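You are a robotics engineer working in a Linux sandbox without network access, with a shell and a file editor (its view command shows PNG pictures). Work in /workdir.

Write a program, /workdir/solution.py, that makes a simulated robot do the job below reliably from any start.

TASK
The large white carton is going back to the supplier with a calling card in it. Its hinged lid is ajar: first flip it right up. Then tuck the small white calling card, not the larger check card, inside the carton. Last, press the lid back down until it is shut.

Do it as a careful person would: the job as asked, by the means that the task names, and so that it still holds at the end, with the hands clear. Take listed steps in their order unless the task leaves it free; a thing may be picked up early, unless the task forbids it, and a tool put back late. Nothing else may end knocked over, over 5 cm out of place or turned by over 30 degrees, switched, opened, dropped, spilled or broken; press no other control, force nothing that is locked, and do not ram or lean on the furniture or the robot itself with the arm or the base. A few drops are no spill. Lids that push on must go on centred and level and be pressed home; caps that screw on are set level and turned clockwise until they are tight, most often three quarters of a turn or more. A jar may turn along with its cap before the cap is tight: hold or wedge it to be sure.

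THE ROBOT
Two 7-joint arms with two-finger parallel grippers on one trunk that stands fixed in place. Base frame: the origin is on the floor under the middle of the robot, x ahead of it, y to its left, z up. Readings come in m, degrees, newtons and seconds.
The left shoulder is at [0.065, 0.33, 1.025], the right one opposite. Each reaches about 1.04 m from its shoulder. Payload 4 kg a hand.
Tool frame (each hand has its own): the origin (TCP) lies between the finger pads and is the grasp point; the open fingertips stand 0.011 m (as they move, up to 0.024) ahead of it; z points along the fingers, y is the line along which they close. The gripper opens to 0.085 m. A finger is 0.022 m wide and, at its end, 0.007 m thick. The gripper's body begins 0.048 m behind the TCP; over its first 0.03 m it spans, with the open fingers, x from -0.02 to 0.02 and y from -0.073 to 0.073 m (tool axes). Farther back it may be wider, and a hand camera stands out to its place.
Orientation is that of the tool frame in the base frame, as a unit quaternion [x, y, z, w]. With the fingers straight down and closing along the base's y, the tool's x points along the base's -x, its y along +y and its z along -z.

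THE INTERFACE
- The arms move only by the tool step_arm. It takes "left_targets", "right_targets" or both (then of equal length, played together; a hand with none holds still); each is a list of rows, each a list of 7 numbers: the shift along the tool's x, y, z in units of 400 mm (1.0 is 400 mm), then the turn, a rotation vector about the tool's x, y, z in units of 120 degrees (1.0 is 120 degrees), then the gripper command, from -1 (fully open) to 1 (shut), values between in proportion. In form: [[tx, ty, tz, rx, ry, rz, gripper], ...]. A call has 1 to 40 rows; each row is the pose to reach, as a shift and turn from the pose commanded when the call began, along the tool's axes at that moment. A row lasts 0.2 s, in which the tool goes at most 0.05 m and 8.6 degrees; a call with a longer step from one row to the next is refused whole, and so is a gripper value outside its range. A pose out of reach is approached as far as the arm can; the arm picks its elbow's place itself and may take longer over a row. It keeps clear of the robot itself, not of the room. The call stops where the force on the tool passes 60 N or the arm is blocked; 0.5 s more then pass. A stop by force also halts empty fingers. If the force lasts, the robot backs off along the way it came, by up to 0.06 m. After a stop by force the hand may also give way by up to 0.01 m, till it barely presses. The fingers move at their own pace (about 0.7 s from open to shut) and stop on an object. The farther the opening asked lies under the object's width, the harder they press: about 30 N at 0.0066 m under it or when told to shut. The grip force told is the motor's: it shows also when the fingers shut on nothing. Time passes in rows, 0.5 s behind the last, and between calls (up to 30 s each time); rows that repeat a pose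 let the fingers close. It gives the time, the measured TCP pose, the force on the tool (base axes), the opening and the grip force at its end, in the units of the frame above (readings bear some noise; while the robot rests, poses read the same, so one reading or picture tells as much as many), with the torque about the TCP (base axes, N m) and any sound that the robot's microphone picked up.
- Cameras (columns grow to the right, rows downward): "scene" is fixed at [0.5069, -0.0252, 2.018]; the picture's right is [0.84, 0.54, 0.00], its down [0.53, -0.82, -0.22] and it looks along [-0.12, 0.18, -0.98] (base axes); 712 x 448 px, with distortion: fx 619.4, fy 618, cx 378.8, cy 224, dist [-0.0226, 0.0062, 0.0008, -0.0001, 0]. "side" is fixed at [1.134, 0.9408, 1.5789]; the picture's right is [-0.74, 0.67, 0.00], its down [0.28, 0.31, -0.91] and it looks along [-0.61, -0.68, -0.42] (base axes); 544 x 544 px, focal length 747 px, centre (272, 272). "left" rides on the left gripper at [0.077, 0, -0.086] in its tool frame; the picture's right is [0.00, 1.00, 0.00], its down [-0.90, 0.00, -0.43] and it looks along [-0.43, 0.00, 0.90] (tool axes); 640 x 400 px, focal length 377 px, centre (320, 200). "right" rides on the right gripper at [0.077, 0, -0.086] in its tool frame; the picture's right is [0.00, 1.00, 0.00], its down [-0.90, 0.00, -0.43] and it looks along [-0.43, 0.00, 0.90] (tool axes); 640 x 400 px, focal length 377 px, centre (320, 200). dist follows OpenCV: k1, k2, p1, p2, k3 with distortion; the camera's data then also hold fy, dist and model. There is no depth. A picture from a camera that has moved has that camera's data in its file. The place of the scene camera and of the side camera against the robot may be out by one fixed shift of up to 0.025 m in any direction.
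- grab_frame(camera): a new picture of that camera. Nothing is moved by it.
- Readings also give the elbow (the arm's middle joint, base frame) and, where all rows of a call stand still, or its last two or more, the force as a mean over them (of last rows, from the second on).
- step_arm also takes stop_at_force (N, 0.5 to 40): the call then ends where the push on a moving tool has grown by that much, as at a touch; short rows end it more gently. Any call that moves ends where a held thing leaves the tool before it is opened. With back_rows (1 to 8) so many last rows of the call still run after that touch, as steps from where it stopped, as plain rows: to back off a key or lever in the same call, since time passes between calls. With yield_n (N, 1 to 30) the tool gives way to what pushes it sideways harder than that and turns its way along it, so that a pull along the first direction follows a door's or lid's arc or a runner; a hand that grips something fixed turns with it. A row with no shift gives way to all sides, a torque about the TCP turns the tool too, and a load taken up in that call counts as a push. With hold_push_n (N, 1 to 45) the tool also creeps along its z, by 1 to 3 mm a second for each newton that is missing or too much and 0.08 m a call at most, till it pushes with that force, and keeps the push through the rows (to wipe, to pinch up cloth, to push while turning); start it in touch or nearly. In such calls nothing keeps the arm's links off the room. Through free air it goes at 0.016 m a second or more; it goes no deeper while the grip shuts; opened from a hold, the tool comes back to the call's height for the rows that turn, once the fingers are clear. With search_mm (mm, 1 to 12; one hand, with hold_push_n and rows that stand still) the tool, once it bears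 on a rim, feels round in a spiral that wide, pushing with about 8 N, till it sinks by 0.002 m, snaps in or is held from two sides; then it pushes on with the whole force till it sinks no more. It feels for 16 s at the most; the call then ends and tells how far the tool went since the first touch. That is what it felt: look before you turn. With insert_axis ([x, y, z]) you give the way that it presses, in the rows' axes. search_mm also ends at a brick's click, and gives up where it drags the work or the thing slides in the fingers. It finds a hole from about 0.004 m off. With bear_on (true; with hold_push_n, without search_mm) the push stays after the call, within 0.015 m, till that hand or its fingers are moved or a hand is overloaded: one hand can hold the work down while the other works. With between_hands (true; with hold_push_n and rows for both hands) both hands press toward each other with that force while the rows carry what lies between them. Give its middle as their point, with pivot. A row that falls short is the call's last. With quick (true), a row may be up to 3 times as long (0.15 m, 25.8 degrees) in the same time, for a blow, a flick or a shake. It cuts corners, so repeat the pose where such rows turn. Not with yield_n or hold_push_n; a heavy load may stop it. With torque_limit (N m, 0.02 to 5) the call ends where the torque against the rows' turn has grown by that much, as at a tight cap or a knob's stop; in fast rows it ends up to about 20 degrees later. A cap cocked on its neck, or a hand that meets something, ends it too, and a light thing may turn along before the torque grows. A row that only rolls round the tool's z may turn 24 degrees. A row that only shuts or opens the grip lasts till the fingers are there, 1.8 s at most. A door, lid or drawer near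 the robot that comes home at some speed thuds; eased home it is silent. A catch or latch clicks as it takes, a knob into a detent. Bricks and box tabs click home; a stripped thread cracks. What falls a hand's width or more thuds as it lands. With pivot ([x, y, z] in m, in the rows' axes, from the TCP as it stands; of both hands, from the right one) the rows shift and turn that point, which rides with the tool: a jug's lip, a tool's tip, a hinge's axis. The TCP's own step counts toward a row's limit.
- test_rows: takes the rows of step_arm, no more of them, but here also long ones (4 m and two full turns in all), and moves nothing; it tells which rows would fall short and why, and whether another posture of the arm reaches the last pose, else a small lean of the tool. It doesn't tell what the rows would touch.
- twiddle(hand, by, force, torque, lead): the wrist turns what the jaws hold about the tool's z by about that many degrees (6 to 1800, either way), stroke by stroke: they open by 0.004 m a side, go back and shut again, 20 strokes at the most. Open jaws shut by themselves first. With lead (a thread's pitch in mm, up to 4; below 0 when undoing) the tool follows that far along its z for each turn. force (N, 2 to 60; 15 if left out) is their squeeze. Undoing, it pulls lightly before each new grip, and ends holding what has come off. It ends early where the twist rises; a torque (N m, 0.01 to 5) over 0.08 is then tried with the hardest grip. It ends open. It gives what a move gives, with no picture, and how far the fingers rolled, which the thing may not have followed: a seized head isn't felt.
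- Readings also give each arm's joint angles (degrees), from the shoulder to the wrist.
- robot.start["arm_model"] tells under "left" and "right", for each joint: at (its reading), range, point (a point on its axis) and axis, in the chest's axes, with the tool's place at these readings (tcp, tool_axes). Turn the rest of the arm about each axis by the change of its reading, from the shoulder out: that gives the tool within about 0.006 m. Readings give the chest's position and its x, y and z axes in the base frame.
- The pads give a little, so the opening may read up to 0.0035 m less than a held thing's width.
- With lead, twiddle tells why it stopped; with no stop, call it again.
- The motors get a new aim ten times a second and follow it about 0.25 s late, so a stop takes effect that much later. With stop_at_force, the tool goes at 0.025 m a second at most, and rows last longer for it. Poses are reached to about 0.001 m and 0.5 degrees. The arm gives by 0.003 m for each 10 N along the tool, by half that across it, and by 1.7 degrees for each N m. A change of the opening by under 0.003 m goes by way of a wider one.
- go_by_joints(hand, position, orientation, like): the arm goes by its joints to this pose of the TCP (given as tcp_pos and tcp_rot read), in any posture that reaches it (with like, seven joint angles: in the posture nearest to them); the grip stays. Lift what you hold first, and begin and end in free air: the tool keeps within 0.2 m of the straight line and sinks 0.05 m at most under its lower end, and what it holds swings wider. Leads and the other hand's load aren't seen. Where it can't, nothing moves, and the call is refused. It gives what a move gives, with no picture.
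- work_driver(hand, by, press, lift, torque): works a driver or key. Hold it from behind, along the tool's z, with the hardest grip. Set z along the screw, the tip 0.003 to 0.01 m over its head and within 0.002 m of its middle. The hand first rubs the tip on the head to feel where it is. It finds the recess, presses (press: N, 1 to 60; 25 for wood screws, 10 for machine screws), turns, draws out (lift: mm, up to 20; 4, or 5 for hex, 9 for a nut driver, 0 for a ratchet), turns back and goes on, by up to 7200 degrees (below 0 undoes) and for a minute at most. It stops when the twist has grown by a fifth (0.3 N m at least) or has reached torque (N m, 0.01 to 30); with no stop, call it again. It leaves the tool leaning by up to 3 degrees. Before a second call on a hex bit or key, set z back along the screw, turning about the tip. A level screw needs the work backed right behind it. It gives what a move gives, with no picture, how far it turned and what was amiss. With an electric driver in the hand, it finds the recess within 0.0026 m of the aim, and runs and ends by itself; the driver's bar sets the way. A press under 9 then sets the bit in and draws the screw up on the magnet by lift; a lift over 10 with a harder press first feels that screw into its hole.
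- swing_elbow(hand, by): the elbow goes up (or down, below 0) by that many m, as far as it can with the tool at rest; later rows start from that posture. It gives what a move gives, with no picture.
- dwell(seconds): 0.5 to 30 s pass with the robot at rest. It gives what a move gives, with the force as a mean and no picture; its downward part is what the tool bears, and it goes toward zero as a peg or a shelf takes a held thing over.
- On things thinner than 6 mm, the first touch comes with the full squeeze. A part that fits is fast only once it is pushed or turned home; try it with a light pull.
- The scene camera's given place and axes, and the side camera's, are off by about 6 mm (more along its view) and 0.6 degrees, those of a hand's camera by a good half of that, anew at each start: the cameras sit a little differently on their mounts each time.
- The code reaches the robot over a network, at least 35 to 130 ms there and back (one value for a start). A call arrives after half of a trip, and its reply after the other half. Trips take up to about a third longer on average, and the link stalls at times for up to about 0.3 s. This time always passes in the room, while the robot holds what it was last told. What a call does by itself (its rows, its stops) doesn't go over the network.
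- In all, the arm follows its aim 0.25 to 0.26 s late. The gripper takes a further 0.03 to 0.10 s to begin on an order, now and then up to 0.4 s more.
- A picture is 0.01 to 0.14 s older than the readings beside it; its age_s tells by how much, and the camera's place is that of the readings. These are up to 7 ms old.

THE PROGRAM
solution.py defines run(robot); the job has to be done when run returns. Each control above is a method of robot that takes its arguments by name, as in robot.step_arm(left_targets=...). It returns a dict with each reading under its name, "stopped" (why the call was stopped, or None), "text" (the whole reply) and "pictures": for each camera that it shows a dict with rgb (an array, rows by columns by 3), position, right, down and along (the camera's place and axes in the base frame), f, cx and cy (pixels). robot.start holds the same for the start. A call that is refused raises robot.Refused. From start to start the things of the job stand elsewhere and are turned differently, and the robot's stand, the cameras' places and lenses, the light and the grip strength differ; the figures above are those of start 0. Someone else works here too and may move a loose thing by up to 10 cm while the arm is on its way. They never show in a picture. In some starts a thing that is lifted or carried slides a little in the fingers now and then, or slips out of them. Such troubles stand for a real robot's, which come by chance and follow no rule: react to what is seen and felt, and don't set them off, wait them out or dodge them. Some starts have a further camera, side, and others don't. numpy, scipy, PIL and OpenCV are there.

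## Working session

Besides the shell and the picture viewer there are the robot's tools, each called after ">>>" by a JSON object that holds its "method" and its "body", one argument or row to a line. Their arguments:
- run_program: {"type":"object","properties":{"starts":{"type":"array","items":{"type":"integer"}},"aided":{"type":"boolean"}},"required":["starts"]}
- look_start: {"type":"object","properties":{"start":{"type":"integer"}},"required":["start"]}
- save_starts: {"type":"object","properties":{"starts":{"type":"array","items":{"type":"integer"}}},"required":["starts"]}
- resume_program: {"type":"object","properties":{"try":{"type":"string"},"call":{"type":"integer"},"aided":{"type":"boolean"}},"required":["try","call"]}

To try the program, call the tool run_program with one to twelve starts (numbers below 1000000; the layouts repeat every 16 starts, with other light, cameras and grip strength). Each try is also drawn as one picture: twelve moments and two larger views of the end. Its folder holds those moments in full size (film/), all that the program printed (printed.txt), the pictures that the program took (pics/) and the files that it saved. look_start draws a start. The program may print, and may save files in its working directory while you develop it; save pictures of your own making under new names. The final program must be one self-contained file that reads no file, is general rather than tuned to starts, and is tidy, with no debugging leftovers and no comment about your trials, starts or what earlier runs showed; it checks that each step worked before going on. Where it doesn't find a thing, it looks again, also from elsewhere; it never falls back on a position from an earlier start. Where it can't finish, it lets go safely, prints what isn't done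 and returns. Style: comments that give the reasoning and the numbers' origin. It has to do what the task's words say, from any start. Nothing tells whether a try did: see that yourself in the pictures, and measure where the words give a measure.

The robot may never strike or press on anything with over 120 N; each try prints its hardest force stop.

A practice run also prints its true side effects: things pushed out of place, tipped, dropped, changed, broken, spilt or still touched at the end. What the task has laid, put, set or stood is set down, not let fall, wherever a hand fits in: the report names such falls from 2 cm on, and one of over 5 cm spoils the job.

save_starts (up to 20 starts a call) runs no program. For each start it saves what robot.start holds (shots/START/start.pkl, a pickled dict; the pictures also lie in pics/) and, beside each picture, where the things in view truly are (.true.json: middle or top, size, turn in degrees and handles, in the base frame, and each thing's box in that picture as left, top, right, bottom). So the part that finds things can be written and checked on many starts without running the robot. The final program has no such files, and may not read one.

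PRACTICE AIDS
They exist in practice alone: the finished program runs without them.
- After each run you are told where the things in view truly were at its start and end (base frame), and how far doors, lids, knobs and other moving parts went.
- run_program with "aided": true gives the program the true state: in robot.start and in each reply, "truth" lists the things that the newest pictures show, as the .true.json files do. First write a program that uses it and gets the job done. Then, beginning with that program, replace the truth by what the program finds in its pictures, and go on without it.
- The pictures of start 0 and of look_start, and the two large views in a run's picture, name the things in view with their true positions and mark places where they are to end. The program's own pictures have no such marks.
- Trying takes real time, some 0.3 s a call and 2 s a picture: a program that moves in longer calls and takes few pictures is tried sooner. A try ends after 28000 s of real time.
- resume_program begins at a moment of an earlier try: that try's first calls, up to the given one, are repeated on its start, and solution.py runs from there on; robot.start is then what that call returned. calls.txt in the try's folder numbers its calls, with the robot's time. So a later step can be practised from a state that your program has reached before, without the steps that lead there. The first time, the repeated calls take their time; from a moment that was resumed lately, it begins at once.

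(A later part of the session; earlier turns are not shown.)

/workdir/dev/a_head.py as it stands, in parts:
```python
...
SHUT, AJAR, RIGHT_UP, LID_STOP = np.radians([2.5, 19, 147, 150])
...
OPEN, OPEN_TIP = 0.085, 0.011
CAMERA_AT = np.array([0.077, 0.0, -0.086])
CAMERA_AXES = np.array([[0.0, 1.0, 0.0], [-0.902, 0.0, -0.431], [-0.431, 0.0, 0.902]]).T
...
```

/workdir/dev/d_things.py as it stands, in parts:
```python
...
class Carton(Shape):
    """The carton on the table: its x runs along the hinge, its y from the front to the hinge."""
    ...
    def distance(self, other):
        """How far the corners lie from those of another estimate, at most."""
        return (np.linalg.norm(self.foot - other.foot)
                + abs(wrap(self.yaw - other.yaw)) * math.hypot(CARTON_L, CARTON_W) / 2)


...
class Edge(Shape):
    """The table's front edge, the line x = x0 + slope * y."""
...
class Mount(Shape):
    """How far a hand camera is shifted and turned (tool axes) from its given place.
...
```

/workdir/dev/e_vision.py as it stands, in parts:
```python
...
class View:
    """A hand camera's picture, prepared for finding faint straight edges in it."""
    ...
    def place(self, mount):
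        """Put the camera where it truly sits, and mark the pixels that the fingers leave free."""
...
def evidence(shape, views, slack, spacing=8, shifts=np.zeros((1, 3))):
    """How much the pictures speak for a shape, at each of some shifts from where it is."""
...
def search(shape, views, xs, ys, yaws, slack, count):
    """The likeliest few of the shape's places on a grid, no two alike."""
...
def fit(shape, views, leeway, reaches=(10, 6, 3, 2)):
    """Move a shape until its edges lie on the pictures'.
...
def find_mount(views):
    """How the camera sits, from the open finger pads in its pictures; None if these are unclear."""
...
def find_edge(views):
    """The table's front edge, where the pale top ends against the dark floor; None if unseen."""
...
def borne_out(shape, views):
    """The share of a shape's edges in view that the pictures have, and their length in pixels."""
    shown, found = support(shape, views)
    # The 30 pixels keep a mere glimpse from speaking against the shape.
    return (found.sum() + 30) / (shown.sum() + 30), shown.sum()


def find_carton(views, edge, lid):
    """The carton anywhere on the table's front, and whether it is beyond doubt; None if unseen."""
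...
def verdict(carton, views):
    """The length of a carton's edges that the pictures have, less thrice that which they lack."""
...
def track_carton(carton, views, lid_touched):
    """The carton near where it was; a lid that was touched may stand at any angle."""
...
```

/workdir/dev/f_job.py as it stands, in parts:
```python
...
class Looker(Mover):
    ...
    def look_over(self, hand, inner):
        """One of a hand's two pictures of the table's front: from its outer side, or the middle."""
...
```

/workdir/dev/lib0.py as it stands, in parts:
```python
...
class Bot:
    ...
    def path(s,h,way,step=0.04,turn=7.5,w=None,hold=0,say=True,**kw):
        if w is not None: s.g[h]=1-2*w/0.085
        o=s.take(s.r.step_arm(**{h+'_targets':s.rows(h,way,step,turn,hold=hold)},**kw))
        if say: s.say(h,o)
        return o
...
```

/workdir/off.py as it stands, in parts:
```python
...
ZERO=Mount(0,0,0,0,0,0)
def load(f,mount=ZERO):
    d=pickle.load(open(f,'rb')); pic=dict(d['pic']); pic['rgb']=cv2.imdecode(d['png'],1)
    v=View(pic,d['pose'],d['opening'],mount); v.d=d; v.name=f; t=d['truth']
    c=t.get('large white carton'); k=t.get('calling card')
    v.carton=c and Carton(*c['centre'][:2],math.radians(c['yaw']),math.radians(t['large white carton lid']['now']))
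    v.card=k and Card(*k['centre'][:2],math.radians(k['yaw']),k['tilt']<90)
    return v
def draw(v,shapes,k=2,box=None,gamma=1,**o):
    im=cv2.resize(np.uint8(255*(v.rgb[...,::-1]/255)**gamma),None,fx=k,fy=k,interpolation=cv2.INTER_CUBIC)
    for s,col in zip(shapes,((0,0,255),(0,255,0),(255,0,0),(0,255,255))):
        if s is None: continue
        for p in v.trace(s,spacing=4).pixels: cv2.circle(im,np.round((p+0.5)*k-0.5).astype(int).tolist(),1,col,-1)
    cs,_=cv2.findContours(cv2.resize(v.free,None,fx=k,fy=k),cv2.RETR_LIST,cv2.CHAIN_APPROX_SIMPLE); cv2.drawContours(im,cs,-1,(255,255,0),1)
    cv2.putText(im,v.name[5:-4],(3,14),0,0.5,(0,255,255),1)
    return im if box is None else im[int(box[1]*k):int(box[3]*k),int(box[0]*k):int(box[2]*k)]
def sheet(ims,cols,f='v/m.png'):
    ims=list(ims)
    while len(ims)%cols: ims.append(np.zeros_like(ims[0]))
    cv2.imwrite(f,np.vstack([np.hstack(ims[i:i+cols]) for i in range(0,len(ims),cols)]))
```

>>> {"method": "run_program", "body": {
  "starts": [1000,1001,1002,1003,1004,1005,1006,1007,1008,1009,1010,1011]
}}

```text
start 1000: the program ran to its end; ended at 236 s after 113 calls; force stops 0; side effects: none; picture: runs/027_start1000/film.png
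truly, at the start (base frame, m): large white carton lid middle [0.538, -0.084, 1.059], turned to 19.1 degrees (shut 0.0, open 150.0); calling card middle [0.566, -0.296, 0.93], turned -103.0 degrees; large white carton top [0.537, -0.083, 0.934], turned -124.0 degrees; large white carton middle [0.537, -0.083, 0.985], turned -124.0 degrees; suction cup middle [0.518, -0.125, 0.953], turned -168.0 degrees; suction cup middle [0.556, -0.041, 0.953], turned -168.0 degrees; suction cup middle [0.537, -0.083, 0.953], turned -168.0 degrees; round dummy cheese middle [0.698, 0.14, 0.963], turned -90.0 degrees
truly, at the end (base frame, m): large white carton lid middle [0.539, -0.081, 1.042], turned to -0.0 degrees (shut 0.0, open 150.0); calling card middle [0.546, -0.099, 0.96], turned -111.0 degrees
truly, parts that move: large white carton lid turns from 0 (shut) to 150 (open) degrees: 19.1 at the start, -0 to 144.7 on the way, -0 at the end; top right drawer slides from 0 (shut) to 380 (open) mm: 0 at the start, 0 to 0 on the way, 0 at the end; second right drawer slides from 0 (shut) to 380 (open) mm: 0 at the start, 0 to 0 on the way, 0 at the end
Done: the card is in the carton and its lid is shut.

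start 1001: the program ran to its end; ended at 410 s after 176 calls; force stops 0; side effects: none; picture: runs/027_start1001/film.png
truly, at the start (base frame, m): large white carton lid middle [0.524, 0.302, 1.059], turned to 19.1 degrees (shut 0.0, open 150.0); calling card middle [0.557, 0.109, 0.93], turned -179.0 degrees; large white carton middle [0.525, 0.302, 0.985], turned 86.0 degrees; suction cup middle [0.53, 0.257, 0.953], turned 42.0 degrees; top right drawer middle [0.579, -0.345, 0.798], slid to 0.0 (shut 0.0, open 0.38); pass tray middle [0.716, -0.26, 0.955], turned -90.0 degrees; reject tray middle [0.716, -0.5, 0.955], turned -90.0 degrees; ash grey dummy cheese middle [0.686, -0.085, 0.947], turned -90.0 degrees
truly, at the end (base frame, m): large white carton lid middle [0.525, 0.303, 1.042], turned to -0.0 degrees (shut 0.0, open 150.0); calling card middle [0.525, 0.293, 0.961], turned 84.0 degrees; large white carton middle [0.523, 0.303, 0.985], turned 84.0 degrees
truly, parts that move: large white carton lid turns from 0 (shut) to 150 (open) degrees: 19.1 at the start, -0 to 145.2 on the way, -0 at the end; top right drawer slides from 0 (shut) to 380 (open) mm: 0 at the start, 0 to 0 on the way, 0 at the end; gauge power key slides from 0 (shut) to 2 (open) mm: -0 at the start, -0 to -0 on the way, -0 at the end
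While trying to flip the lid right up: the carton is not where it was.
While trying to tuck the card in: the fingers came up empty.
Done: the card is in the carton and its lid is shut.

start 1002: the program ran to its end; ended at 231 s after 106 calls; force stops 0; side effects: none; picture: runs/027_start1002/film.png
truly, at the start (base frame, m): large white carton lid middle [0.557, 0.171, 1.059], turned to 19.1 degrees (shut 0.0, open 150.0); calling card middle [0.63, -0.053, 0.93], turned 2.0 degrees; large white carton middle [0.557, 0.17, 0.985], turned 37.0 degrees; suction cup middle [0.526, 0.136, 0.953], turned -7.0 degrees; suction cup middle [0.557, 0.17, 0.953], turned -7.0 degrees; suction cup middle [0.588, 0.204, 0.953], turned -7.0 degrees
truly, at the end (base frame, m): large white carton lid middle [0.558, 0.168, 1.042], turned to -0.0 degrees (shut 0.0, open 150.0); calling card middle [0.565, 0.177, 0.961], turned 38.0 degrees
truly, parts that move: large white carton lid turns from 0 (shut) to 150 (open) degrees: 19.1 at the start, -0 to 146.7 on the way, -0 at the end; top right drawer slides from 0 (shut) to 380 (open) mm: 0 at the start, 0 to 0 on the way, 0 at the end; bench scale tare button slides from 0 (shut) to 2 (open) mm: -0 at the start, -0 to -0 on the way, -0 at the end
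Done: the card is in the carton and its lid is shut.

start 1003: the program ran to its end; ended at 296 s after 146 calls; force stops 0; side effects: none; picture: runs/027_start1003/film.png
truly, at the start (base frame, m): large white carton lid middle [0.639, 0.091, 1.059], turned to 19.1 degrees (shut 0.0, open 150.0); calling card middle [0.551, -0.113, 0.93], turned 128.0 degrees; suction cup middle [0.619, 0.133, 0.953], turned -120.0 degrees; large white carton middle [0.638, 0.091, 0.985], turned -76.0 degrees
truly, at the end (base frame, m): large white carton lid middle [0.637, 0.09, 1.042], turned to -0.0 degrees (shut 0.0, open 150.0); calling card middle [0.654, 0.083, 0.96], turned 116.0 degrees; large white carton top [0.639, 0.091, 0.934], turned -76.0 degrees
truly, parts that move: large white carton lid turns from 0 (shut) to 150 (open) degrees: 19.1 at the start, -0 to 148 on the way, -0 at the end
While trying to tuck the card in: the fingers came up empty.
Done: the card is in the carton and its lid is shut.

start 1004: the program ran to its end; ended at 251 s after 109 calls; force stops 0; side effects: none; picture: runs/027_start1004/film.png
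truly, at the start (base frame, m): large white carton lid middle [0.467, 0.029, 1.059], turned to 19.1 degrees (shut 0.0, open 150.0); calling card middle [0.495, -0.174, 0.93], turned 10.0 degrees; large white carton top [0.466, 0.029, 0.934], turned -105.0 degrees; large white carton middle [0.466, 0.029, 0.985], turned -105.0 degrees; suction cup middle [0.47, 0.074, 0.953], turned -149.0 degrees; suction cup middle [0.466, 0.029, 0.953], turned -149.0 degrees; suction cup middle [0.462, -0.017, 0.953], turned -149.0 degrees; round dummy cheese middle [0.688, 0.14, 0.963], turned -90.0 degrees
truly, at the end (base frame, m): large white carton lid middle [0.465, 0.029, 1.042], turned to -0.0 degrees (shut 0.0, open 150.0); calling card middle [0.465, 0.018, 0.961], turned -105.0 degrees
truly, parts that move: large white carton lid turns from 0 (shut) to 150 (open) degrees: 19.1 at the start, -0 to 145 on the way, -0 at the end; top right drawer slides from 0 (shut) to 380 (open) mm: 0 at the start, 0 to 0 on the way, 0 at the end
Done: the card is in the carton and its lid is shut.

start 1005: the program ran to its end; ended at 232 s after 104 calls; force stops 0; side effects: none; picture: runs/027_start1005/film.png
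truly, at the start (base frame, m): large white carton lid middle [0.514, -0.079, 1.059], turned to 19.1 degrees (shut 0.0, open 150.0); calling card middle [0.559, -0.25, 0.93], turned -81.0 degrees; large white carton top [0.514, -0.078, 0.934], turned -176.0 degrees; large white carton middle [0.514, -0.078, 0.985], turned -176.0 degrees; suction cup middle [0.47, -0.089, 0.953], turned 140.0 degrees; suction cup middle [0.514, -0.078, 0.953], turned 140.0 degrees; suction cup middle [0.558, -0.067, 0.953], turned 140.0 degrees; round dummy cheese middle [0.686, 0.14, 0.963], turned -90.0 degrees
truly, at the end (base frame, m): large white carton lid middle [0.517, -0.076, 1.042], turned to -0.0 degrees (shut 0.0, open 150.0); calling card middle [0.529, -0.09, 0.96], turned -5.0 degrees
truly, parts that move: large white carton lid turns from 0 (shut) to 150 (open) degrees: 19.1 at the start, -0 to 147.1 on the way, -0 at the end; top right drawer slides from 0 (shut) to 380 (open) mm: 0 at the start, 0 to 0 on the way, 0 at the end; second right drawer slides from 0 (shut) to 380 (open) mm: 0 at the start, 0 to 0 on the way, 0 at the end
Done: the card is in the carton and its lid is shut.

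start 1006: the program ran to its end; ended at 224 s after 103 calls; force stops 0; side effects: none; picture: runs/027_start1006/film.png
truly, at the start (base frame, m): large white carton lid middle [0.477, 0.361, 1.059], turned to 19.1 degrees (shut 0.0, open 150.0); calling card middle [0.492, -0.146, 0.93], turned -176.0 degrees; suction cup middle [0.431, 0.359, 0.953], turned -52.0 degrees; large white carton middle [0.477, 0.36, 0.985], turned -8.0 degrees; pass tray middle [0.664, -0.26, 0.955], turned -90.0 degrees; undersized dummy cheese middle [0.664, -0.46, 0.947], turned -90.0 degrees; round dummy cheese middle [0.674, -0.215, 0.954], turned -90.0 degrees; suction cup middle [0.477, 0.36, 0.953], turned -52.0 degrees; reject tray middle [0.664, -0.5, 0.955], turned -90.0 degrees; top right drawer middle [0.579, -0.345, 0.798], slid to 0.0 (shut 0.0, open 0.38); suction cup middle [0.523, 0.361, 0.953], turned -52.0 degrees; ash grey dummy cheese middle [0.634, -0.085, 0.947], turned -90.0 degrees
truly, at the end (base frame, m): large white carton lid middle [0.487, 0.36, 1.042], turned to -0.0 degrees (shut 0.0, open 150.0); calling card middle [0.498, 0.358, 0.961], turned 170.0 degrees; large white carton middle [0.487, 0.362, 0.985], turned -10.0 degrees; tall white dummy cheese middle [0.624, 0.34, 0.959], turned -90.0 degrees
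truly, parts that move: large white carton lid turns from 0 (shut) to 150 (open) degrees: 19.1 at the start, -0 to 146.6 on the way, -0 at the end; top right drawer slides from 0 (shut) to 380 (open) mm: 0 at the start, 0 to 0 on the way, 0 at the end; top left drawer slides from 0 (shut) to 380 (open) mm: 0 at the start, 0 to 0 on the way, 0 at the end; second right drawer slides from 0 (shut) to 380 (open) mm: 0 at the start, 0 to 0 on the way, 0 at the end
Done: the card is in the carton and its lid is shut.

start 1007: the program ran to its end; ended at 228 s after 117 calls; force stops 0; side effects: none; picture: runs/027_start1007/film.png
truly, at the start (base frame, m): large white carton lid middle [0.576, 0.136, 1.059], turned to 19.1 degrees (shut 0.0, open 150.0); calling card middle [0.604, -0.112, 0.93], turned -111.0 degrees; large white carton middle [0.575, 0.136, 0.985], turned -56.0 degrees; suction cup middle [0.575, 0.136, 0.953], turned -100.0 degrees; suction cup middle [0.607, 0.103, 0.953], turned -100.0 degrees
truly, at the end (base frame, m): large white carton lid middle [0.574, 0.134, 1.042], turned to -0.0 degrees (shut 0.0, open 150.0); calling card middle [0.584, 0.128, 0.961], turned 124.0 degrees
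truly, parts that move: large white carton lid turns from 0 (shut) to 150 (open) degrees: 19.1 at the start, -0 to 147.9 on the way, -0 at the end; top right drawer slides from 0 (shut) to 380 (open) mm: 0 at the start, 0 to 0 on the way, 0 at the end
Done: the card is in the carton and its lid is shut.

start 1008: the program ran to its end; ended at 260 s after 108 calls; force stops 0; side effects: none; picture: runs/027_start1008/film.png
truly, at the start (base frame, m): large white carton lid middle [0.508, 0.348, 1.059], turned to 19.1 degrees (shut 0.0, open 150.0); calling card middle [0.5, -0.021, 0.93], turned 156.0 degrees; large white carton middle [0.507, 0.349, 0.985], turned -136.0 degrees; pass tray middle [0.694, -0.26, 0.955], turned -90.0 degrees; suction cup middle [0.48, 0.312, 0.953], turned 180.0 degrees; top right drawer middle [0.579, -0.345, 0.798], slid to 0.0 (shut 0.0, open 0.38); round dummy cheese middle [0.704, -0.215, 0.954], turned -90.0 degrees; reject tray middle [0.694, -0.5, 0.955], turned -90.0 degrees; ash grey dummy cheese middle [0.664, -0.085, 0.947], turned -90.0 degrees
truly, at the end (base frame, m): large white carton lid middle [0.506, 0.35, 1.042], turned to -0.0 degrees (shut 0.0, open 150.0); calling card middle [0.513, 0.357, 0.961], turned -137.0 degrees; large white carton middle [0.507, 0.349, 0.985], turned -136.0 degrees; suction cup middle [0.48, 0.312, 0.953], turned 180.0 degrees
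truly, parts that move: large white carton lid turns from 0 (shut) to 150 (open) degrees: 19.1 at the start, -0 to 147.1 on the way, -0 at the end; top right drawer slides from 0 (shut) to 380 (open) mm: 0 at the start, 0 to 0 on the way, 0 at the end; second right drawer slides from 0 (shut) to 380 (open) mm: 0 at the start, 0 to 0 on the way, 0 at the end; top left drawer slides from 0 (shut) to 380 (open) mm: 0 at the start, 0 to 0 on the way, 0 at the end
Done: the card is in the carton and its lid is shut.

start 1009: the program ran to its end; ended at 218 s after 103 calls; force stops 0; side effects: none; picture: runs/027_start1009/film.png
truly, at the start (base frame, m): large white carton lid middle [0.601, 0.162, 1.059], turned to 19.1 degrees (shut 0.0, open 150.0); calling card middle [0.688, -0.189, 0.93], turned 160.0 degrees; suction cup middle [0.565, 0.135, 0.953], turned 163.0 degrees; large white carton middle [0.601, 0.163, 0.985], turned -153.0 degrees; suction cup middle [0.601, 0.163, 0.953], turned 163.0 degrees
truly, at the end (base frame, m): large white carton lid middle [0.601, 0.164, 1.042], turned to -0.0 degrees (shut 0.0, open 150.0); calling card middle [0.617, 0.156, 0.96], turned -164.0 degrees
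truly, parts that move: large white carton lid turns from 0 (shut) to 150 (open) degrees: 19.1 at the start, -0 to 147.5 on the way, -0 at the end
Done: the card is in the carton and its lid is shut.

start 1010: the program ran to its end; ended at 244 s after 106 calls; force stops 0; side effects: none; picture: runs/027_start1010/film.png
truly, at the start (base frame, m): large white carton lid middle [0.543, 0.338, 1.059], turned to 19.1 degrees (shut 0.0, open 150.0); calling card middle [0.471, -0.056, 0.93], turned 75.0 degrees; large white carton top [0.542, 0.338, 0.934], turned -87.0 degrees; large white carton middle [0.542, 0.338, 0.985], turned -87.0 degrees; suction cup middle [0.532, 0.383, 0.953], turned -131.0 degrees; suction cup middle [0.542, 0.338, 0.953], turned -131.0 degrees; suction cup middle [0.552, 0.293, 0.953], turned -131.0 degrees; pass tray middle [0.744, -0.31, 0.955], turned -90.0 degrees; top right drawer middle [0.629, -0.395, 0.798], slid to 0.0 (shut 0.0, open 0.38); round dummy cheese middle [0.754, -0.265, 0.954], turned -90.0 degrees; ash grey dummy cheese middle [0.714, -0.135, 0.947], turned -90.0 degrees; undersized dummy cheese middle [0.744, -0.51, 0.947], turned -90.0 degrees
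truly, at the end (base frame, m): large white carton lid middle [0.54, 0.339, 1.042], turned to -0.0 degrees (shut 0.0, open 150.0); calling card middle [0.545, 0.351, 0.961], turned 111.0 degrees; large white carton middle [0.542, 0.339, 0.985], turned -87.0 degrees
truly, parts that move: large white carton lid turns from 0 (shut) to 150 (open) degrees: 19.1 at the start, -0 to 147.4 on the way, -0 at the end; top right drawer slides from 0 (shut) to 380 (open) mm: 0 at the start, 0 to 0 on the way, 0 at the end; bench scale tare button slides from 0 (shut) to 2 (open) mm: -0 at the start, -0 to -0 on the way, -0 at the end; top left drawer slides from 0 (shut) to 380 (open) mm: 0 at the start, 0 to 0 on the way, 0 at the end
Done: the card is in the carton and its lid is shut.

start 1011: the program ran to its end; ended at 239 s after 115 calls; force stops 0; side effects: none; picture: runs/027_start1011/film.png
truly, at the start (base frame, m): large white carton lid middle [0.507, 0.175, 1.059], turned to 19.1 degrees (shut 0.0, open 150.0); calling card middle [0.48, -0.129, 0.93], turned 19.0 degrees; suction cup middle [0.462, 0.167, 0.953], turned -45.0 degrees; large white carton middle [0.507, 0.174, 0.985], turned -1.0 degrees; suction cup middle [0.507, 0.174, 0.953], turned -45.0 degrees; suction cup middle [0.552, 0.181, 0.953], turned -45.0 degrees; ash grey dummy cheese middle [0.68, -0.135, 0.947], turned -90.0 degrees
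truly, at the end (base frame, m): large white carton lid middle [0.511, 0.172, 1.042], turned to -0.0 degrees (shut 0.0, open 150.0); calling card middle [0.521, 0.177, 0.962], turned 0.0 degrees; large white carton middle [0.511, 0.174, 0.985], turned -1.0 degrees
truly, parts that move: large white carton lid turns from 0 (shut) to 150 (open) degrees: 19.1 at the start, -0 to 147.1 on the way, -0 at the end; top right drawer slides from 0 (shut) to 380 (open) mm: 0 at the start, 0 to 0 on the way, 0 at the end
Done: the card is in the carton and its lid is shut.
```

```bash
cd /workdir; ls runs/027_start1003/pics | grep png | tr '\n' ' '; echo; cut -c1-150 runs/027_start1003/calls.txt | sed -n 45,125p
```

```text
000_left.png 000_right.png 000_scene.png 000_side.png 007_left.png 011_left.png 018_right.png 022_right.png 031_left.png 034_left.png 040_left.png 044_left.png 052_right.png 061_right.png 065_right.png 073_right.png 081_left.png 089_left.png 091_left.png 093_left.png 098_right.png 106_right.png 109_right.png 117_right.png 126_left.png 134_left.png 136_left.png 143_left.png 151_left.png 153_left.png 159_left.png 163_left.png 176_right.png 
45 107.2 s step_arm
46 107.3 s grab_frame
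47 111.3 s go_by_joints
48 111.4 s test_rows
49 111.5 s grab_frame
50 114.5 s step_arm
51 116.4 s step_arm
52 117.6 s step_arm
53 120.6 s step_arm
54 122.0 s step_arm
55 123.0 s step_arm
56 123.1 s grab_frame
57 126.4 s go_by_joints
58 129.6 s go_by_joints
59 132.9 s go_by_joints
60 133.0 s test_rows
61 134.4 s step_arm
62 134.5 s grab_frame
63 136.0 s step_arm
64 137.4 s step_arm
65 139.1 s step_arm
66 139.9 s step_arm
67 141.3 s step_arm
68 145.8 s step_arm
69 146.1 s grab_frame
70 149.3 s step_arm
71 149.4 s grab_frame
72 152.1 s go_by_joints
73 152.2 s grab_frame
74 159.1 s go_by_joints
75 162.2 s go_by_joints
76 162.3 s test_rows
77 162.4 s grab_frame
78 165.4 s step_arm
79 167.2 s step_arm
80 168.5 s step_arm
81 171.3 s step_arm
82 172.7 s step_arm
83 173.7 s step_arm
84 173.8 s grab_frame
85 176.4 s go_by_joints
86 176.5 s test_rows
87 176.6 s grab_frame
88 179.6 s step_arm
89 181.5 s step_arm
90 182.7 s step_arm
91 185.5 s step_arm
92 187.0 s step_arm
93 188.0 s step_arm
94 188.1 s grab_frame
95 191.1 s go_by_joints
96 193.6 s go_by_joints
97 196.7 s go_by_joints
98 200.3 s go_by_joints
99 200.4 s test_rows
100 202.0 s step_arm
101 202.1 s grab_frame
102 203.7 s step_arm
103 205.1 s step_arm
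104 206.9 s step_arm
105 207.7 s step_arm
106 209.1 s step_arm
107 213.6 s step_arm
108 213.7 s grab_frame
109 216.9 s step_arm
110 217.0 s grab_frame
111 220.0 s step_arm
112 225.4 s step_arm
113 226.6 s step_arm
114 229.9 s step_arm
115 231.6 s go_by_joints
116 231.7 s grab_frame
117 235.7 s go_by_joints
118 239.2 s go_by_joints
119 241.9 s go_by_joints
120 244.5 s go_by_joints
121 244.6 s test_rows
122 246.0 s step_arm
123 246.1 s grab_frame
124 247.7 s step_arm
125 247.8 s grab_frame
```

View /workdir/runs/027_start1003/film.png

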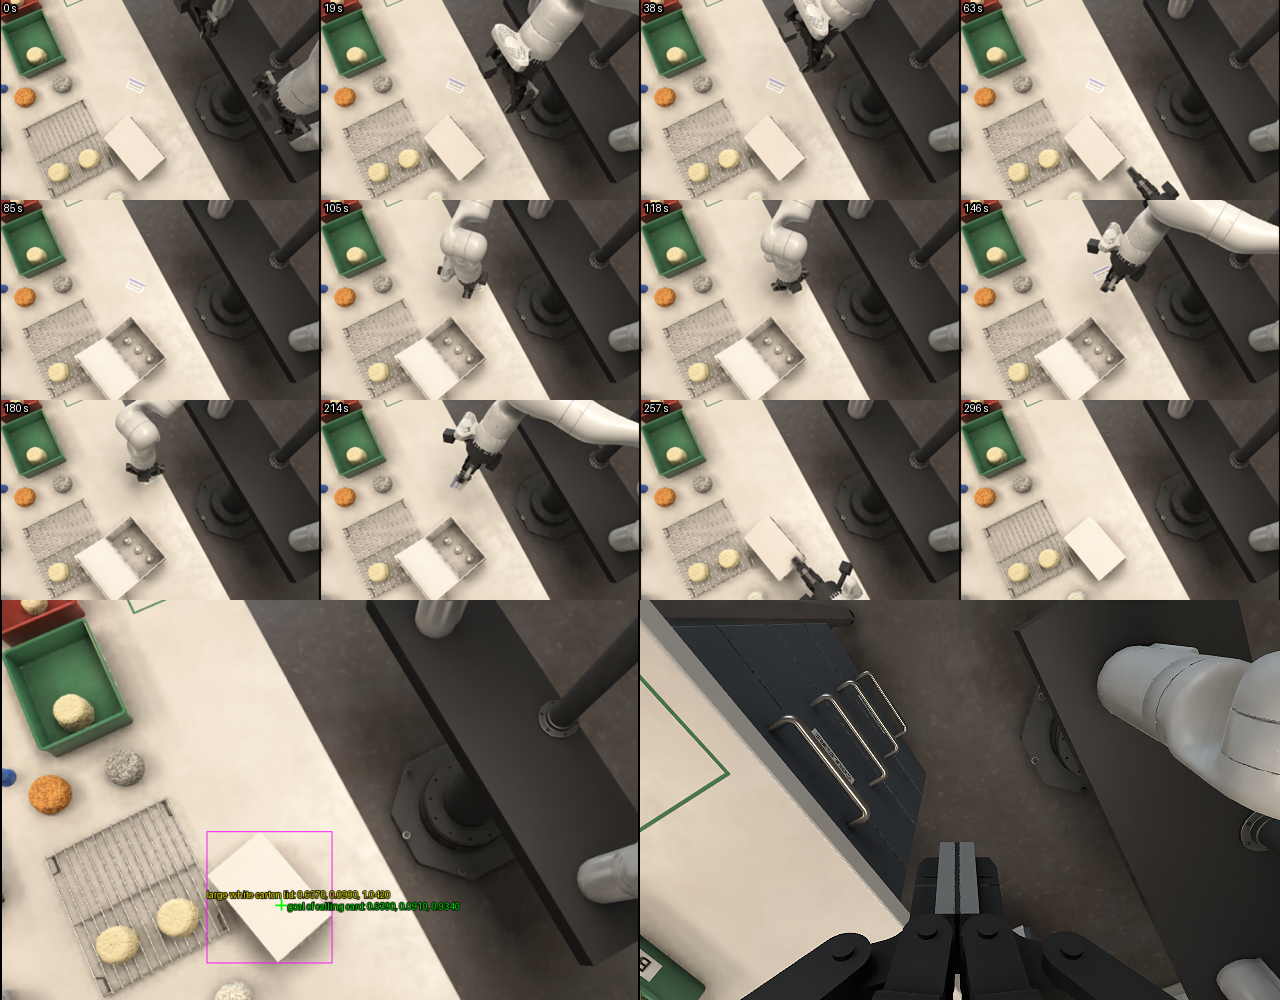

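```bash
cd /workdir; ls runs/027_start1001/pics | grep png | tr '\n' ' '; cat > pp.py <<'E'
import sys,cv2,numpy as np
cols=int(sys.argv[1]); w=int(sys.argv[2]); ims=[]
for f in sys.argv[3:]:
    im=cv2.imread(f); im=cv2.resize(im,(w,w*400//640),interpolation=cv2.INTER_AREA); cv2.putText(im,f[5:].replace('/pics','')[:-4],(3,14),0,0.5,(0,255,255),1); ims.append(im)
while len(ims)%cols: ims.append(np.zeros_like(ims[0]))
cv2.imwrite('v/m.png',np.vstack([np.hstack(ims[i:i+cols]) for i in range(0,len(ims),cols)]))
E
python pp.py 3 480 runs/027_start1003/pics/{073_right,081_left,089_left,091_left,093_left,098_right}.png
```

```text
000_left.png 000_right.png 000_scene.png 000_side.png 008_left.png 012_left.png 019_right.png 023_right.png 027_right.png 032_right.png 039_left.png 043_left.png 050_right.png 053_right.png 056_right.png 058_right.png 064_right.png 069_left.png 075_left.png 085_left.png 091_right.png 099_right.png 102_right.png 110_right.png 118_left.png 125_left.png 128_left.png 131_right.png 134_right.png 142_right.png 145_right.png 153_right.png 160_left.png 167_left.png 170_left.png 176_left.png 183_right.png 185_right.png 190_right.png 196_left.png 205_right.png 
```

View /workdir/v/m.png

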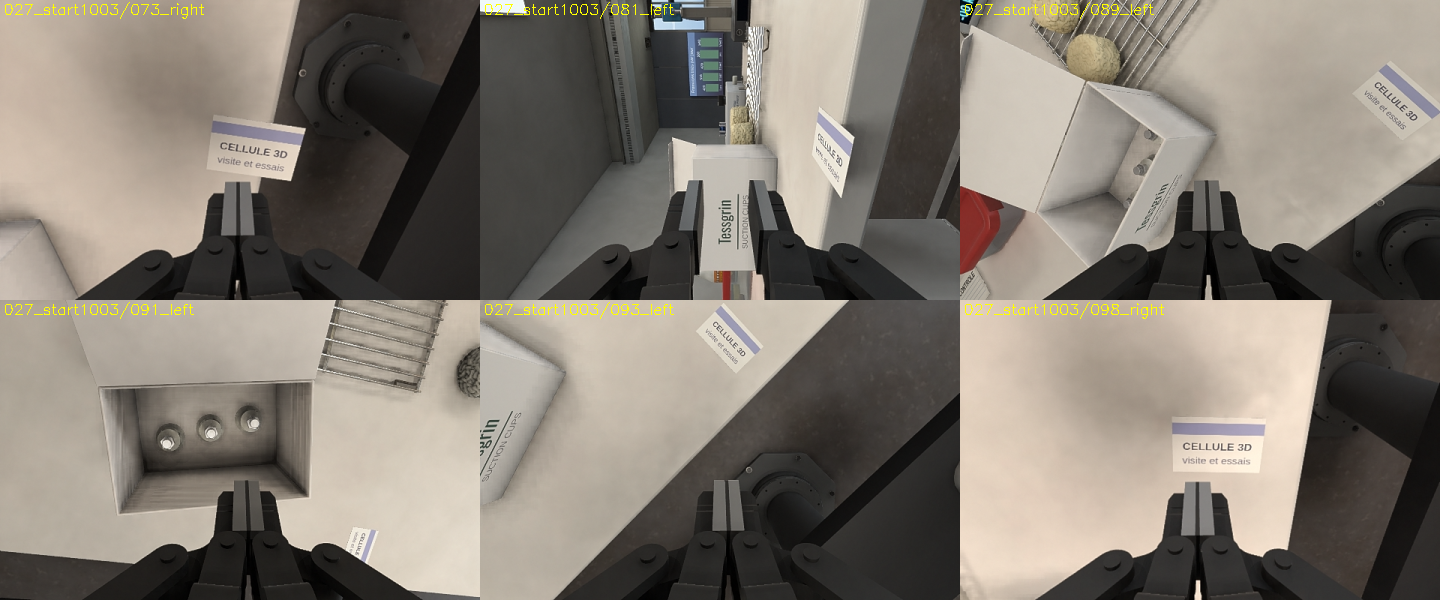

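```bash
cd /workdir; python pp.py 4 400 runs/027_start1001/pics/{008_left,012_left,027_right,032_right,039_left,043_left,050_right,053_right,110_right,118_left,125_left,128_left,131_right,134_right,170_left,176_left}.png
```

```text
(no output)
```

View /workdir/v/m.png

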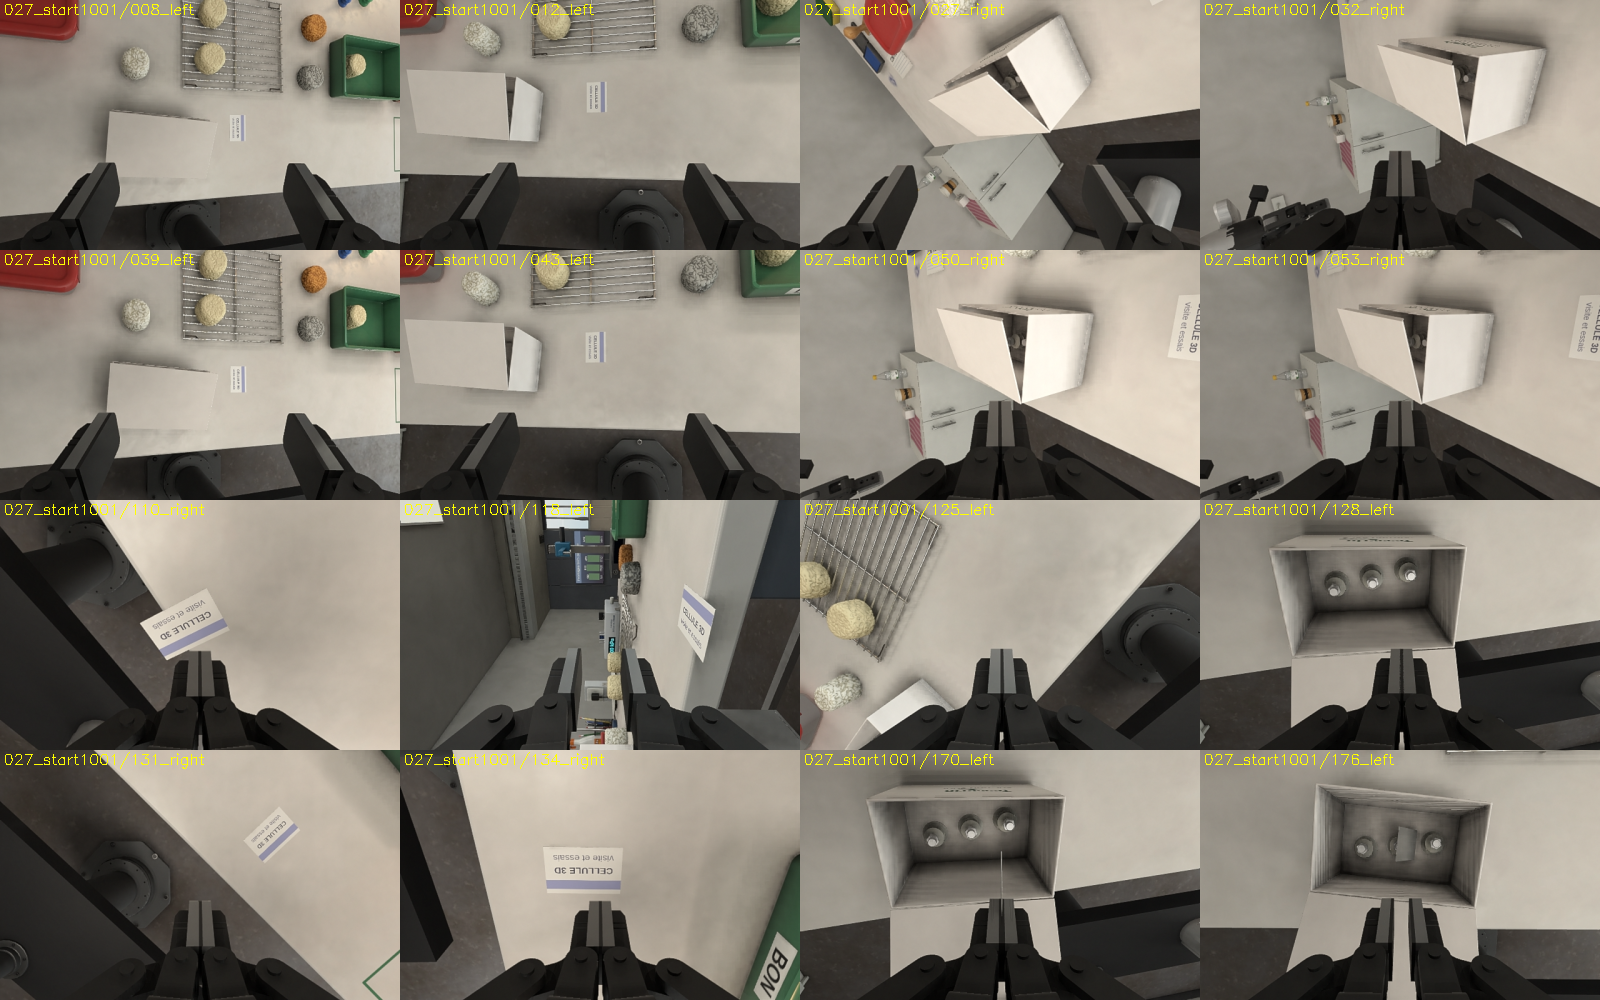

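```bash
cd /workdir; cat runs/027_start1001/pics/027_right.json | head -c 900; echo; sed -n 18,52p runs/027_start1001/calls.txt | tr '\n' ';'; cat > un.py <<'E'
from off import *
import json
def uload(f,opening,mount=ZERO):
    pic=json.load(open(f[:-4]+'.json')); pic['rgb']=cv2.imread(f)[...,::-1].copy()
    A=np.column_stack([pic[k] for k in ('right','down','along')])@CAMERA_AXES.T
    A=Rotation.from_matrix(A).as_matrix()
    v=View(pic,(np.array(pic['position'])-A@CAMERA_AT,A),opening,mount); v.name=f; return v
def survey(run,names):
    P=[f'{run}/pics/{n}.png' for n in names]; views=[]; M={}
    for h,fs in (('left',P[:2]),('right',P[2:4])):
        own=[uload(f,OPEN) for f in fs]; M[h]=find_mount(own) or find_mount(own[:1]) or find_mount(own[1:])
        for v in own: v.place(M[h])
        views+=own
    return views,M,find_edge(views)
E
cat > t26.py <<'E'
from un import *
run='runs/027_start1001'
views,M,edge=survey(run,['008_left','012_left','019_right','023_right'])
print({h:m.values for h,m in M.items()},edge.values)
T=Carton(0.525,0.302,math.radians(86),math.radians(19.1))
def show(vs):
    for lid in (AJAR,RIGHT_UP,math.pi/2):
        r=find_carton(vs,edge,lid); print(lid, r and (r[0].values,r[1],borne_out(r[0],vs),evidence(r[0],vs,1)))
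    t=fit(T,vs,[0.02,0.02,0.2,0.1]); print('true',t.values,borne_out(t,vs),evidence(t,vs,1))
show(views)
views.append(uload(run+'/pics/027_right.png',OPEN,M['right'])); show(views[-4:])
c=find_carton(views[-4:],edge,AJAR)[0]
v=uload(run+'/pics/032_right.png',0,M['right']); k=track_carton(c,[v],False); print(k.values,borne_out(k,[v]))
sheet([draw(x,[c],1.2) for x in views[1:]]+[draw(v,[c],1.2),draw(v,[k],1.2)],2)
E
python t26.py
```

```text
{"position": [0.5759, 0.0359, 1.2094], "right": [-0.5582, -0.5501, -0.6211], "down": [-0.7904, 0.1247, 0.5997], "along": [-0.2525, 0.8257, -0.5045], "f": 376.7, "cx": 320.0, "cy": 200.0, "age_s": 0.042}
18 64.3 s go_by_joints;19 67.1 s go_by_joints;20 67.2 s grab_frame;21 96.3 s go_by_joints;22 96.4 s test_rows;23 98.4 s step_arm;24 98.5 s grab_frame;25 100.3 s step_arm;26 102.3 s step_arm;27 106.5 s go_by_joints;28 109.0 s go_by_joints;29 109.1 s grab_frame;30 112.5 s go_by_joints;31 115.5 s go_by_joints;32 115.6 s grab_frame;33 127.0 s go_by_joints;34 130.2 s go_by_joints;35 133.4 s go_by_joints;36 135.4 s go_by_joints;37 135.5 s grab_frame;38 148.7 s go_by_joints;39 148.8 s grab_frame;40 150.6 s go_by_joints;41 150.7 s test_rows;42 150.8 s grab_frame;43 152.4 s step_arm;44 152.5 s grab_frame;45 153.5 s step_arm;46 155.7 s step_arm;47 161.1 s step_arm;48 163.5 s step_arm;49 163.6 s grab_frame;50 167.8 s go_by_joints;51 170.2 s go_by_joints;52 171.6 s go_by_joints;{'left': array([-0.001, -0.001,  0.001,  0.002, -0.002, -0.004]), 'right': array([-0.   , -0.001,  0.001, -0.004,  0.002, -0.001])} [0.4 0. ]
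0.33161255787892263 (array([0.524, 0.303, 1.497, 0.329]), False, (np.float64(0.9966638865721434), np.float64(2368.0)), array([1216.979]))
2.5656340004316642 (array([0.523, 0.303, 1.521, 2.56 ]), False, (np.float64(0.8127896200185357), np.float64(2128.0)), array([498.116]))
1.5707963267948966 (array([0.524, 0.303, 1.5  , 1.566]), False, (np.float64(0.8168193172356369), np.float64(2372.0)), array([867.064]))
true [0.524 0.303 1.497 0.329] (np.float64(0.9966638865721434), np.float64(2368.0)) [1217.34]
0.33161255787892263 (array([0.525, 0.303, 1.501, 0.322]), False, (np.float64(0.9958706125258087), np.float64(2876.0)), array([1424.081]))
2.5656340004316642 None
1.5707963267948966 (array([0.522, 0.305, 4.682, 1.602]), False, (np.float64(0.8023764853033146), np.float64(3168.0)), array([993.359]))
true [0.525 0.303 1.501 0.322] (np.float64(0.9972470750172058), np.float64(2876.0)) [1424.016]
[0.525 0.304 1.499 0.327] (np.float64(0.9944979367262724), np.float64(1424.0))
```

View /workdir/v/m.png

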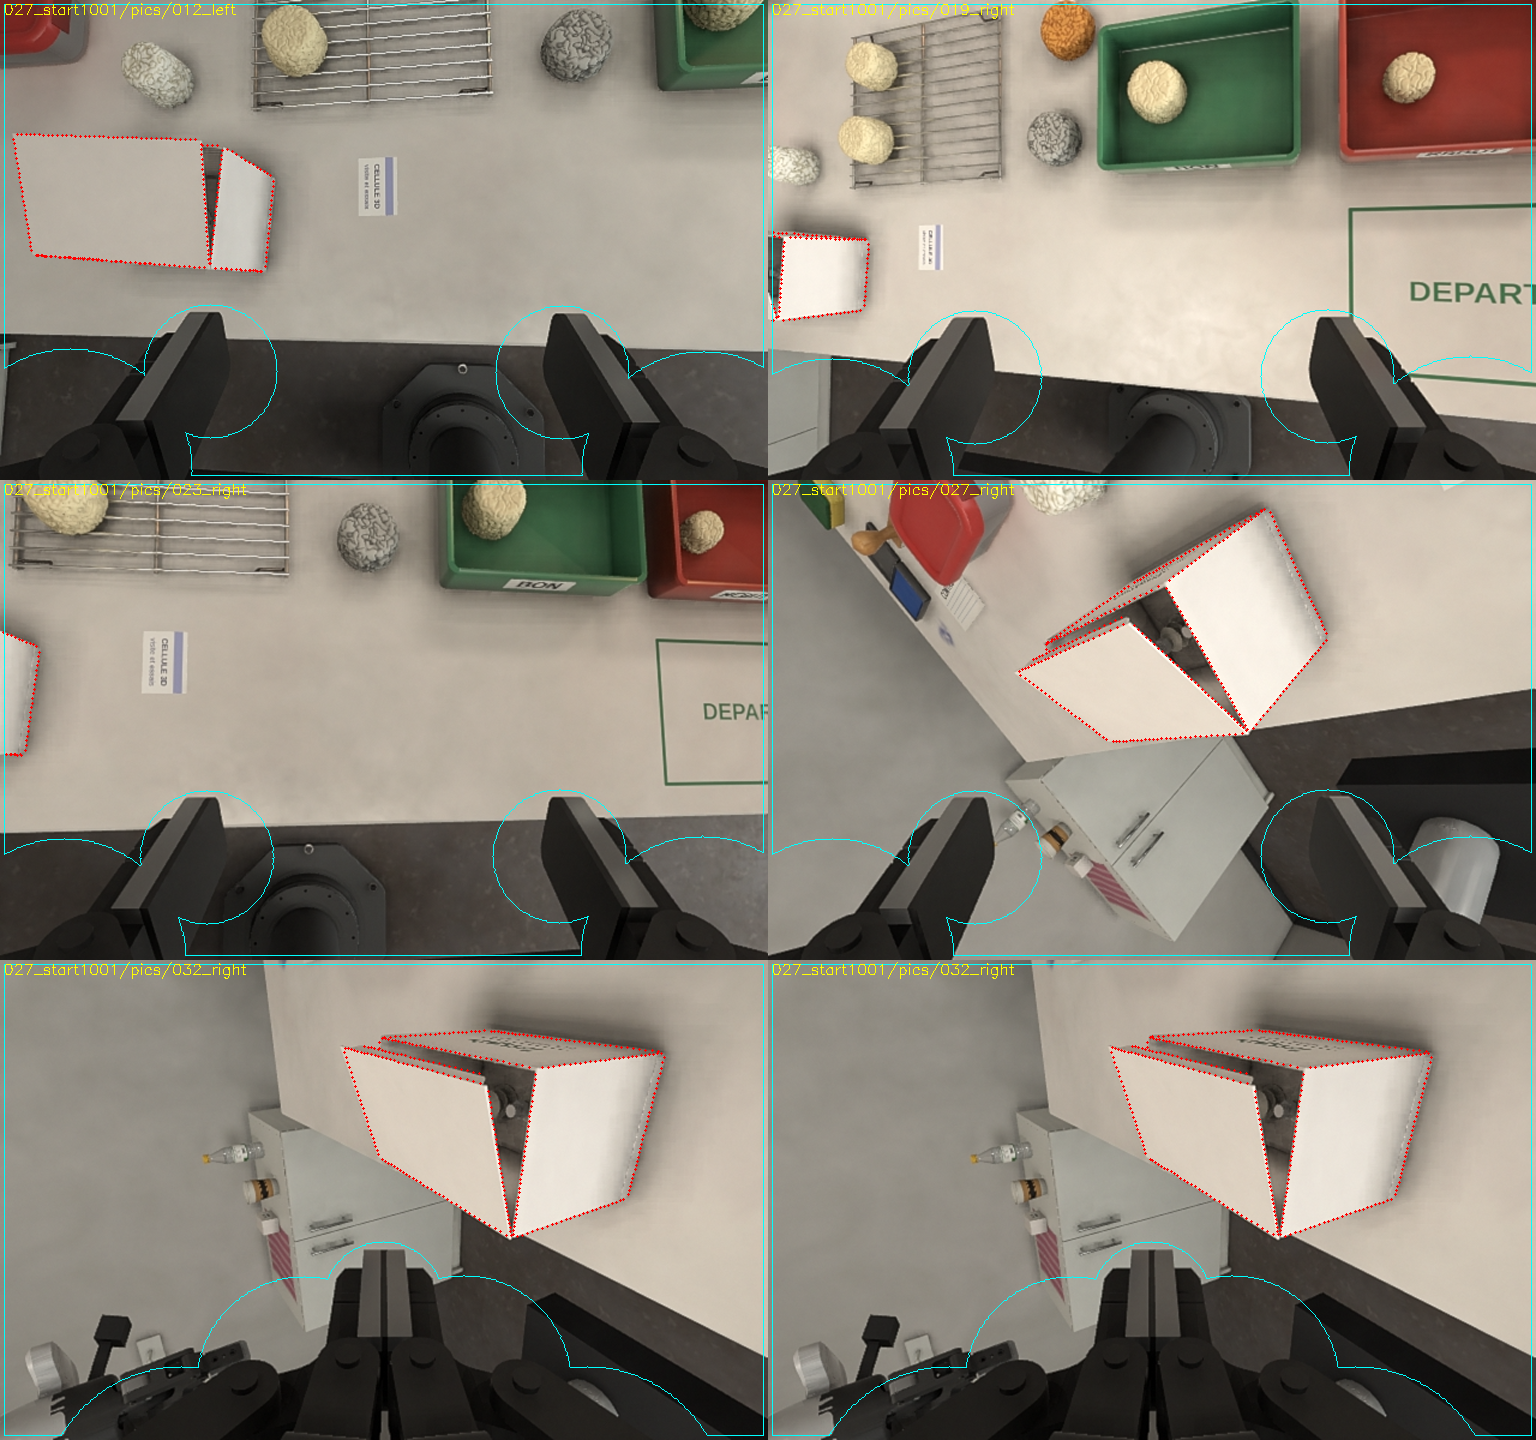

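```bash
cd /workdir; cat > t27.py <<'E'
from un import *
import multiprocessing as mp, os, re
def new_find(views, edge, lids):
    guesses=[]
    for n,lid in enumerate(lids):
        places = search(Carton(0, 0, 0, lid), views, edge.x0 + np.arange(0.02, 0.4, 0.01), np.arange(-0.55, 0.6, 0.01), np.radians(np.arange(0, 360, 10)), 6, 8)
        guesses += [fit(guess, views, [0.02, 0.02, 0.2, 0.1]) for guess in places]
        best = max(guesses, key=lambda g: verdict(g, views))
        share, length = borne_out(best, views)
        if share > 0.95 and length>=500: break
    rival = fit(Carton(*best.values + [0, 0, math.pi, 0]), views, [0.02, 0.02, 0.2, 0.1])
    rivals = [g for g in guesses + [rival] if g.distance(best) > 0.03]
    if best.lid < SHUT: rivals = [g for g in rivals if g.distance(rival) > 0.03]
    return best, n, share, length, verdict(best,views), verdict(best,views)-max([verdict(g,views) for g in rivals]+[0]), evidence(best,views,1)[0]-max([evidence(g,views,1)[0] for g in rivals]+[0])
def one(fs):
    ds=[pickle.load(open(f,'rb')) for f in fs]
    try: views=[load(f,Mount(*d['mount'])) for f,d in zip(fs,ds)]
    except Exception: return
    if len(fs)==4:
        for i in (0,2):
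            m=find_mount(views[i:i+2])
            if m is None: return
            for v in views[i:i+2]: v.place(m)
    T=next((v.carton for v in views[::-1] if v.carton),None)
    if T is None: return
    edge=find_edge(views) or Edge(*ds[-1]['edge'])
    l0=AJAR if len(fs)==4 else (RIGHT_UP if hash(fs[0])%2 else AJAR)
    lids=[l0]+[l for l in (AJAR,RIGHT_UP,math.pi/2) if abs(l-l0)>0.25]
    b,*r=new_find(views,edge,lids)
    d=b.distance(T)
    if T.lid<SHUT: d=min(d,Carton(*b.values+[0,0,math.pi,0]).distance(T))
    return fs[0][5:],len(fs),round(math.degrees(T.lid)),round(math.degrees(l0)),d,math.degrees(b.lid-T.lid),*r
if __name__=='__main__':
    sets=[]
    for run in sorted(glob.glob('runs/02[1-6]_*')):
        fs=sorted(glob.glob(run+'/v*look_over.pkl'))
        if len(fs)>=4 and os.path.basename(fs[3]).startswith('v004'): sets.append(fs[:4])
        rest=fs[4:]
        if len(rest)>=2 and int(os.path.basename(rest[1])[1:4])-int(os.path.basename(rest[0])[1:4])==1: sets.append(rest[:2])
    print(len(sets),flush=True)
    R=[r for r in mp.Pool(2).map(one,sets,1) if r]
    pickle.dump(R,open('t27.pkl','wb'))
    for r in sorted(R,key=lambda r:r[-2]):
        if r[4]>0.01 or r[-2]<700 or abs(r[5])>8 or r[7]<0.95: print(r[0][:18],r[1:4],np.array(r[4:]))
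    print(len(R))
E
time python t27.py
```

```text
64
023_start50/v001_l (4, 19, 19) [   0.002   -2.224    0.       0.998 2004.    1304.     184.      80.801]
021_start34/v001_l (4, 19, 19) [   0.002   -1.984    0.       0.986 2228.    1392.     244.      66.671]
025_start89/v001_l (4, 19, 19) [   0.002    0.141    0.       0.995 2520.    1814.     426.     136.73 ]
025_start82/v001_l (4, 19, 19) [   0.003   -2.896    0.       0.992 2080.    1326.     468.     107.517]
025_start92/v001_l (4, 19, 19) [   0.002    0.258    0.       0.997 2680.    1754.     522.      34.168]
024_start48/v001_l (4, 19, 19) [   0.001    1.094    0.       0.979 1884.    1356.     558.      30.798]
024_start76/v001_l (4, 19, 19) [   0.       0.659    0.       0.996 2672.    1726.     624.     329.656]
023_start48/v001_l (4, 19, 19) [   0.003    1.911    0.       0.988 1892.    1408.     630.      60.022]
021_start30/v001_l (4, 19, 19) [   0.001    0.163    0.       0.998 2104.    1646.     632.     261.063]
026_start76/v001_l (4, 19, 19) [   0.002   -0.176    0.       0.996 2684.    1736.     674.     177.063]
024_start71/v022_l (2, 21, 19) [   0.002   -0.029    2.       0.91  1620.    1032.     876.     326.273]
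64
real	3m33.228s
user	6m51.619s
sys	0m5.678s
```

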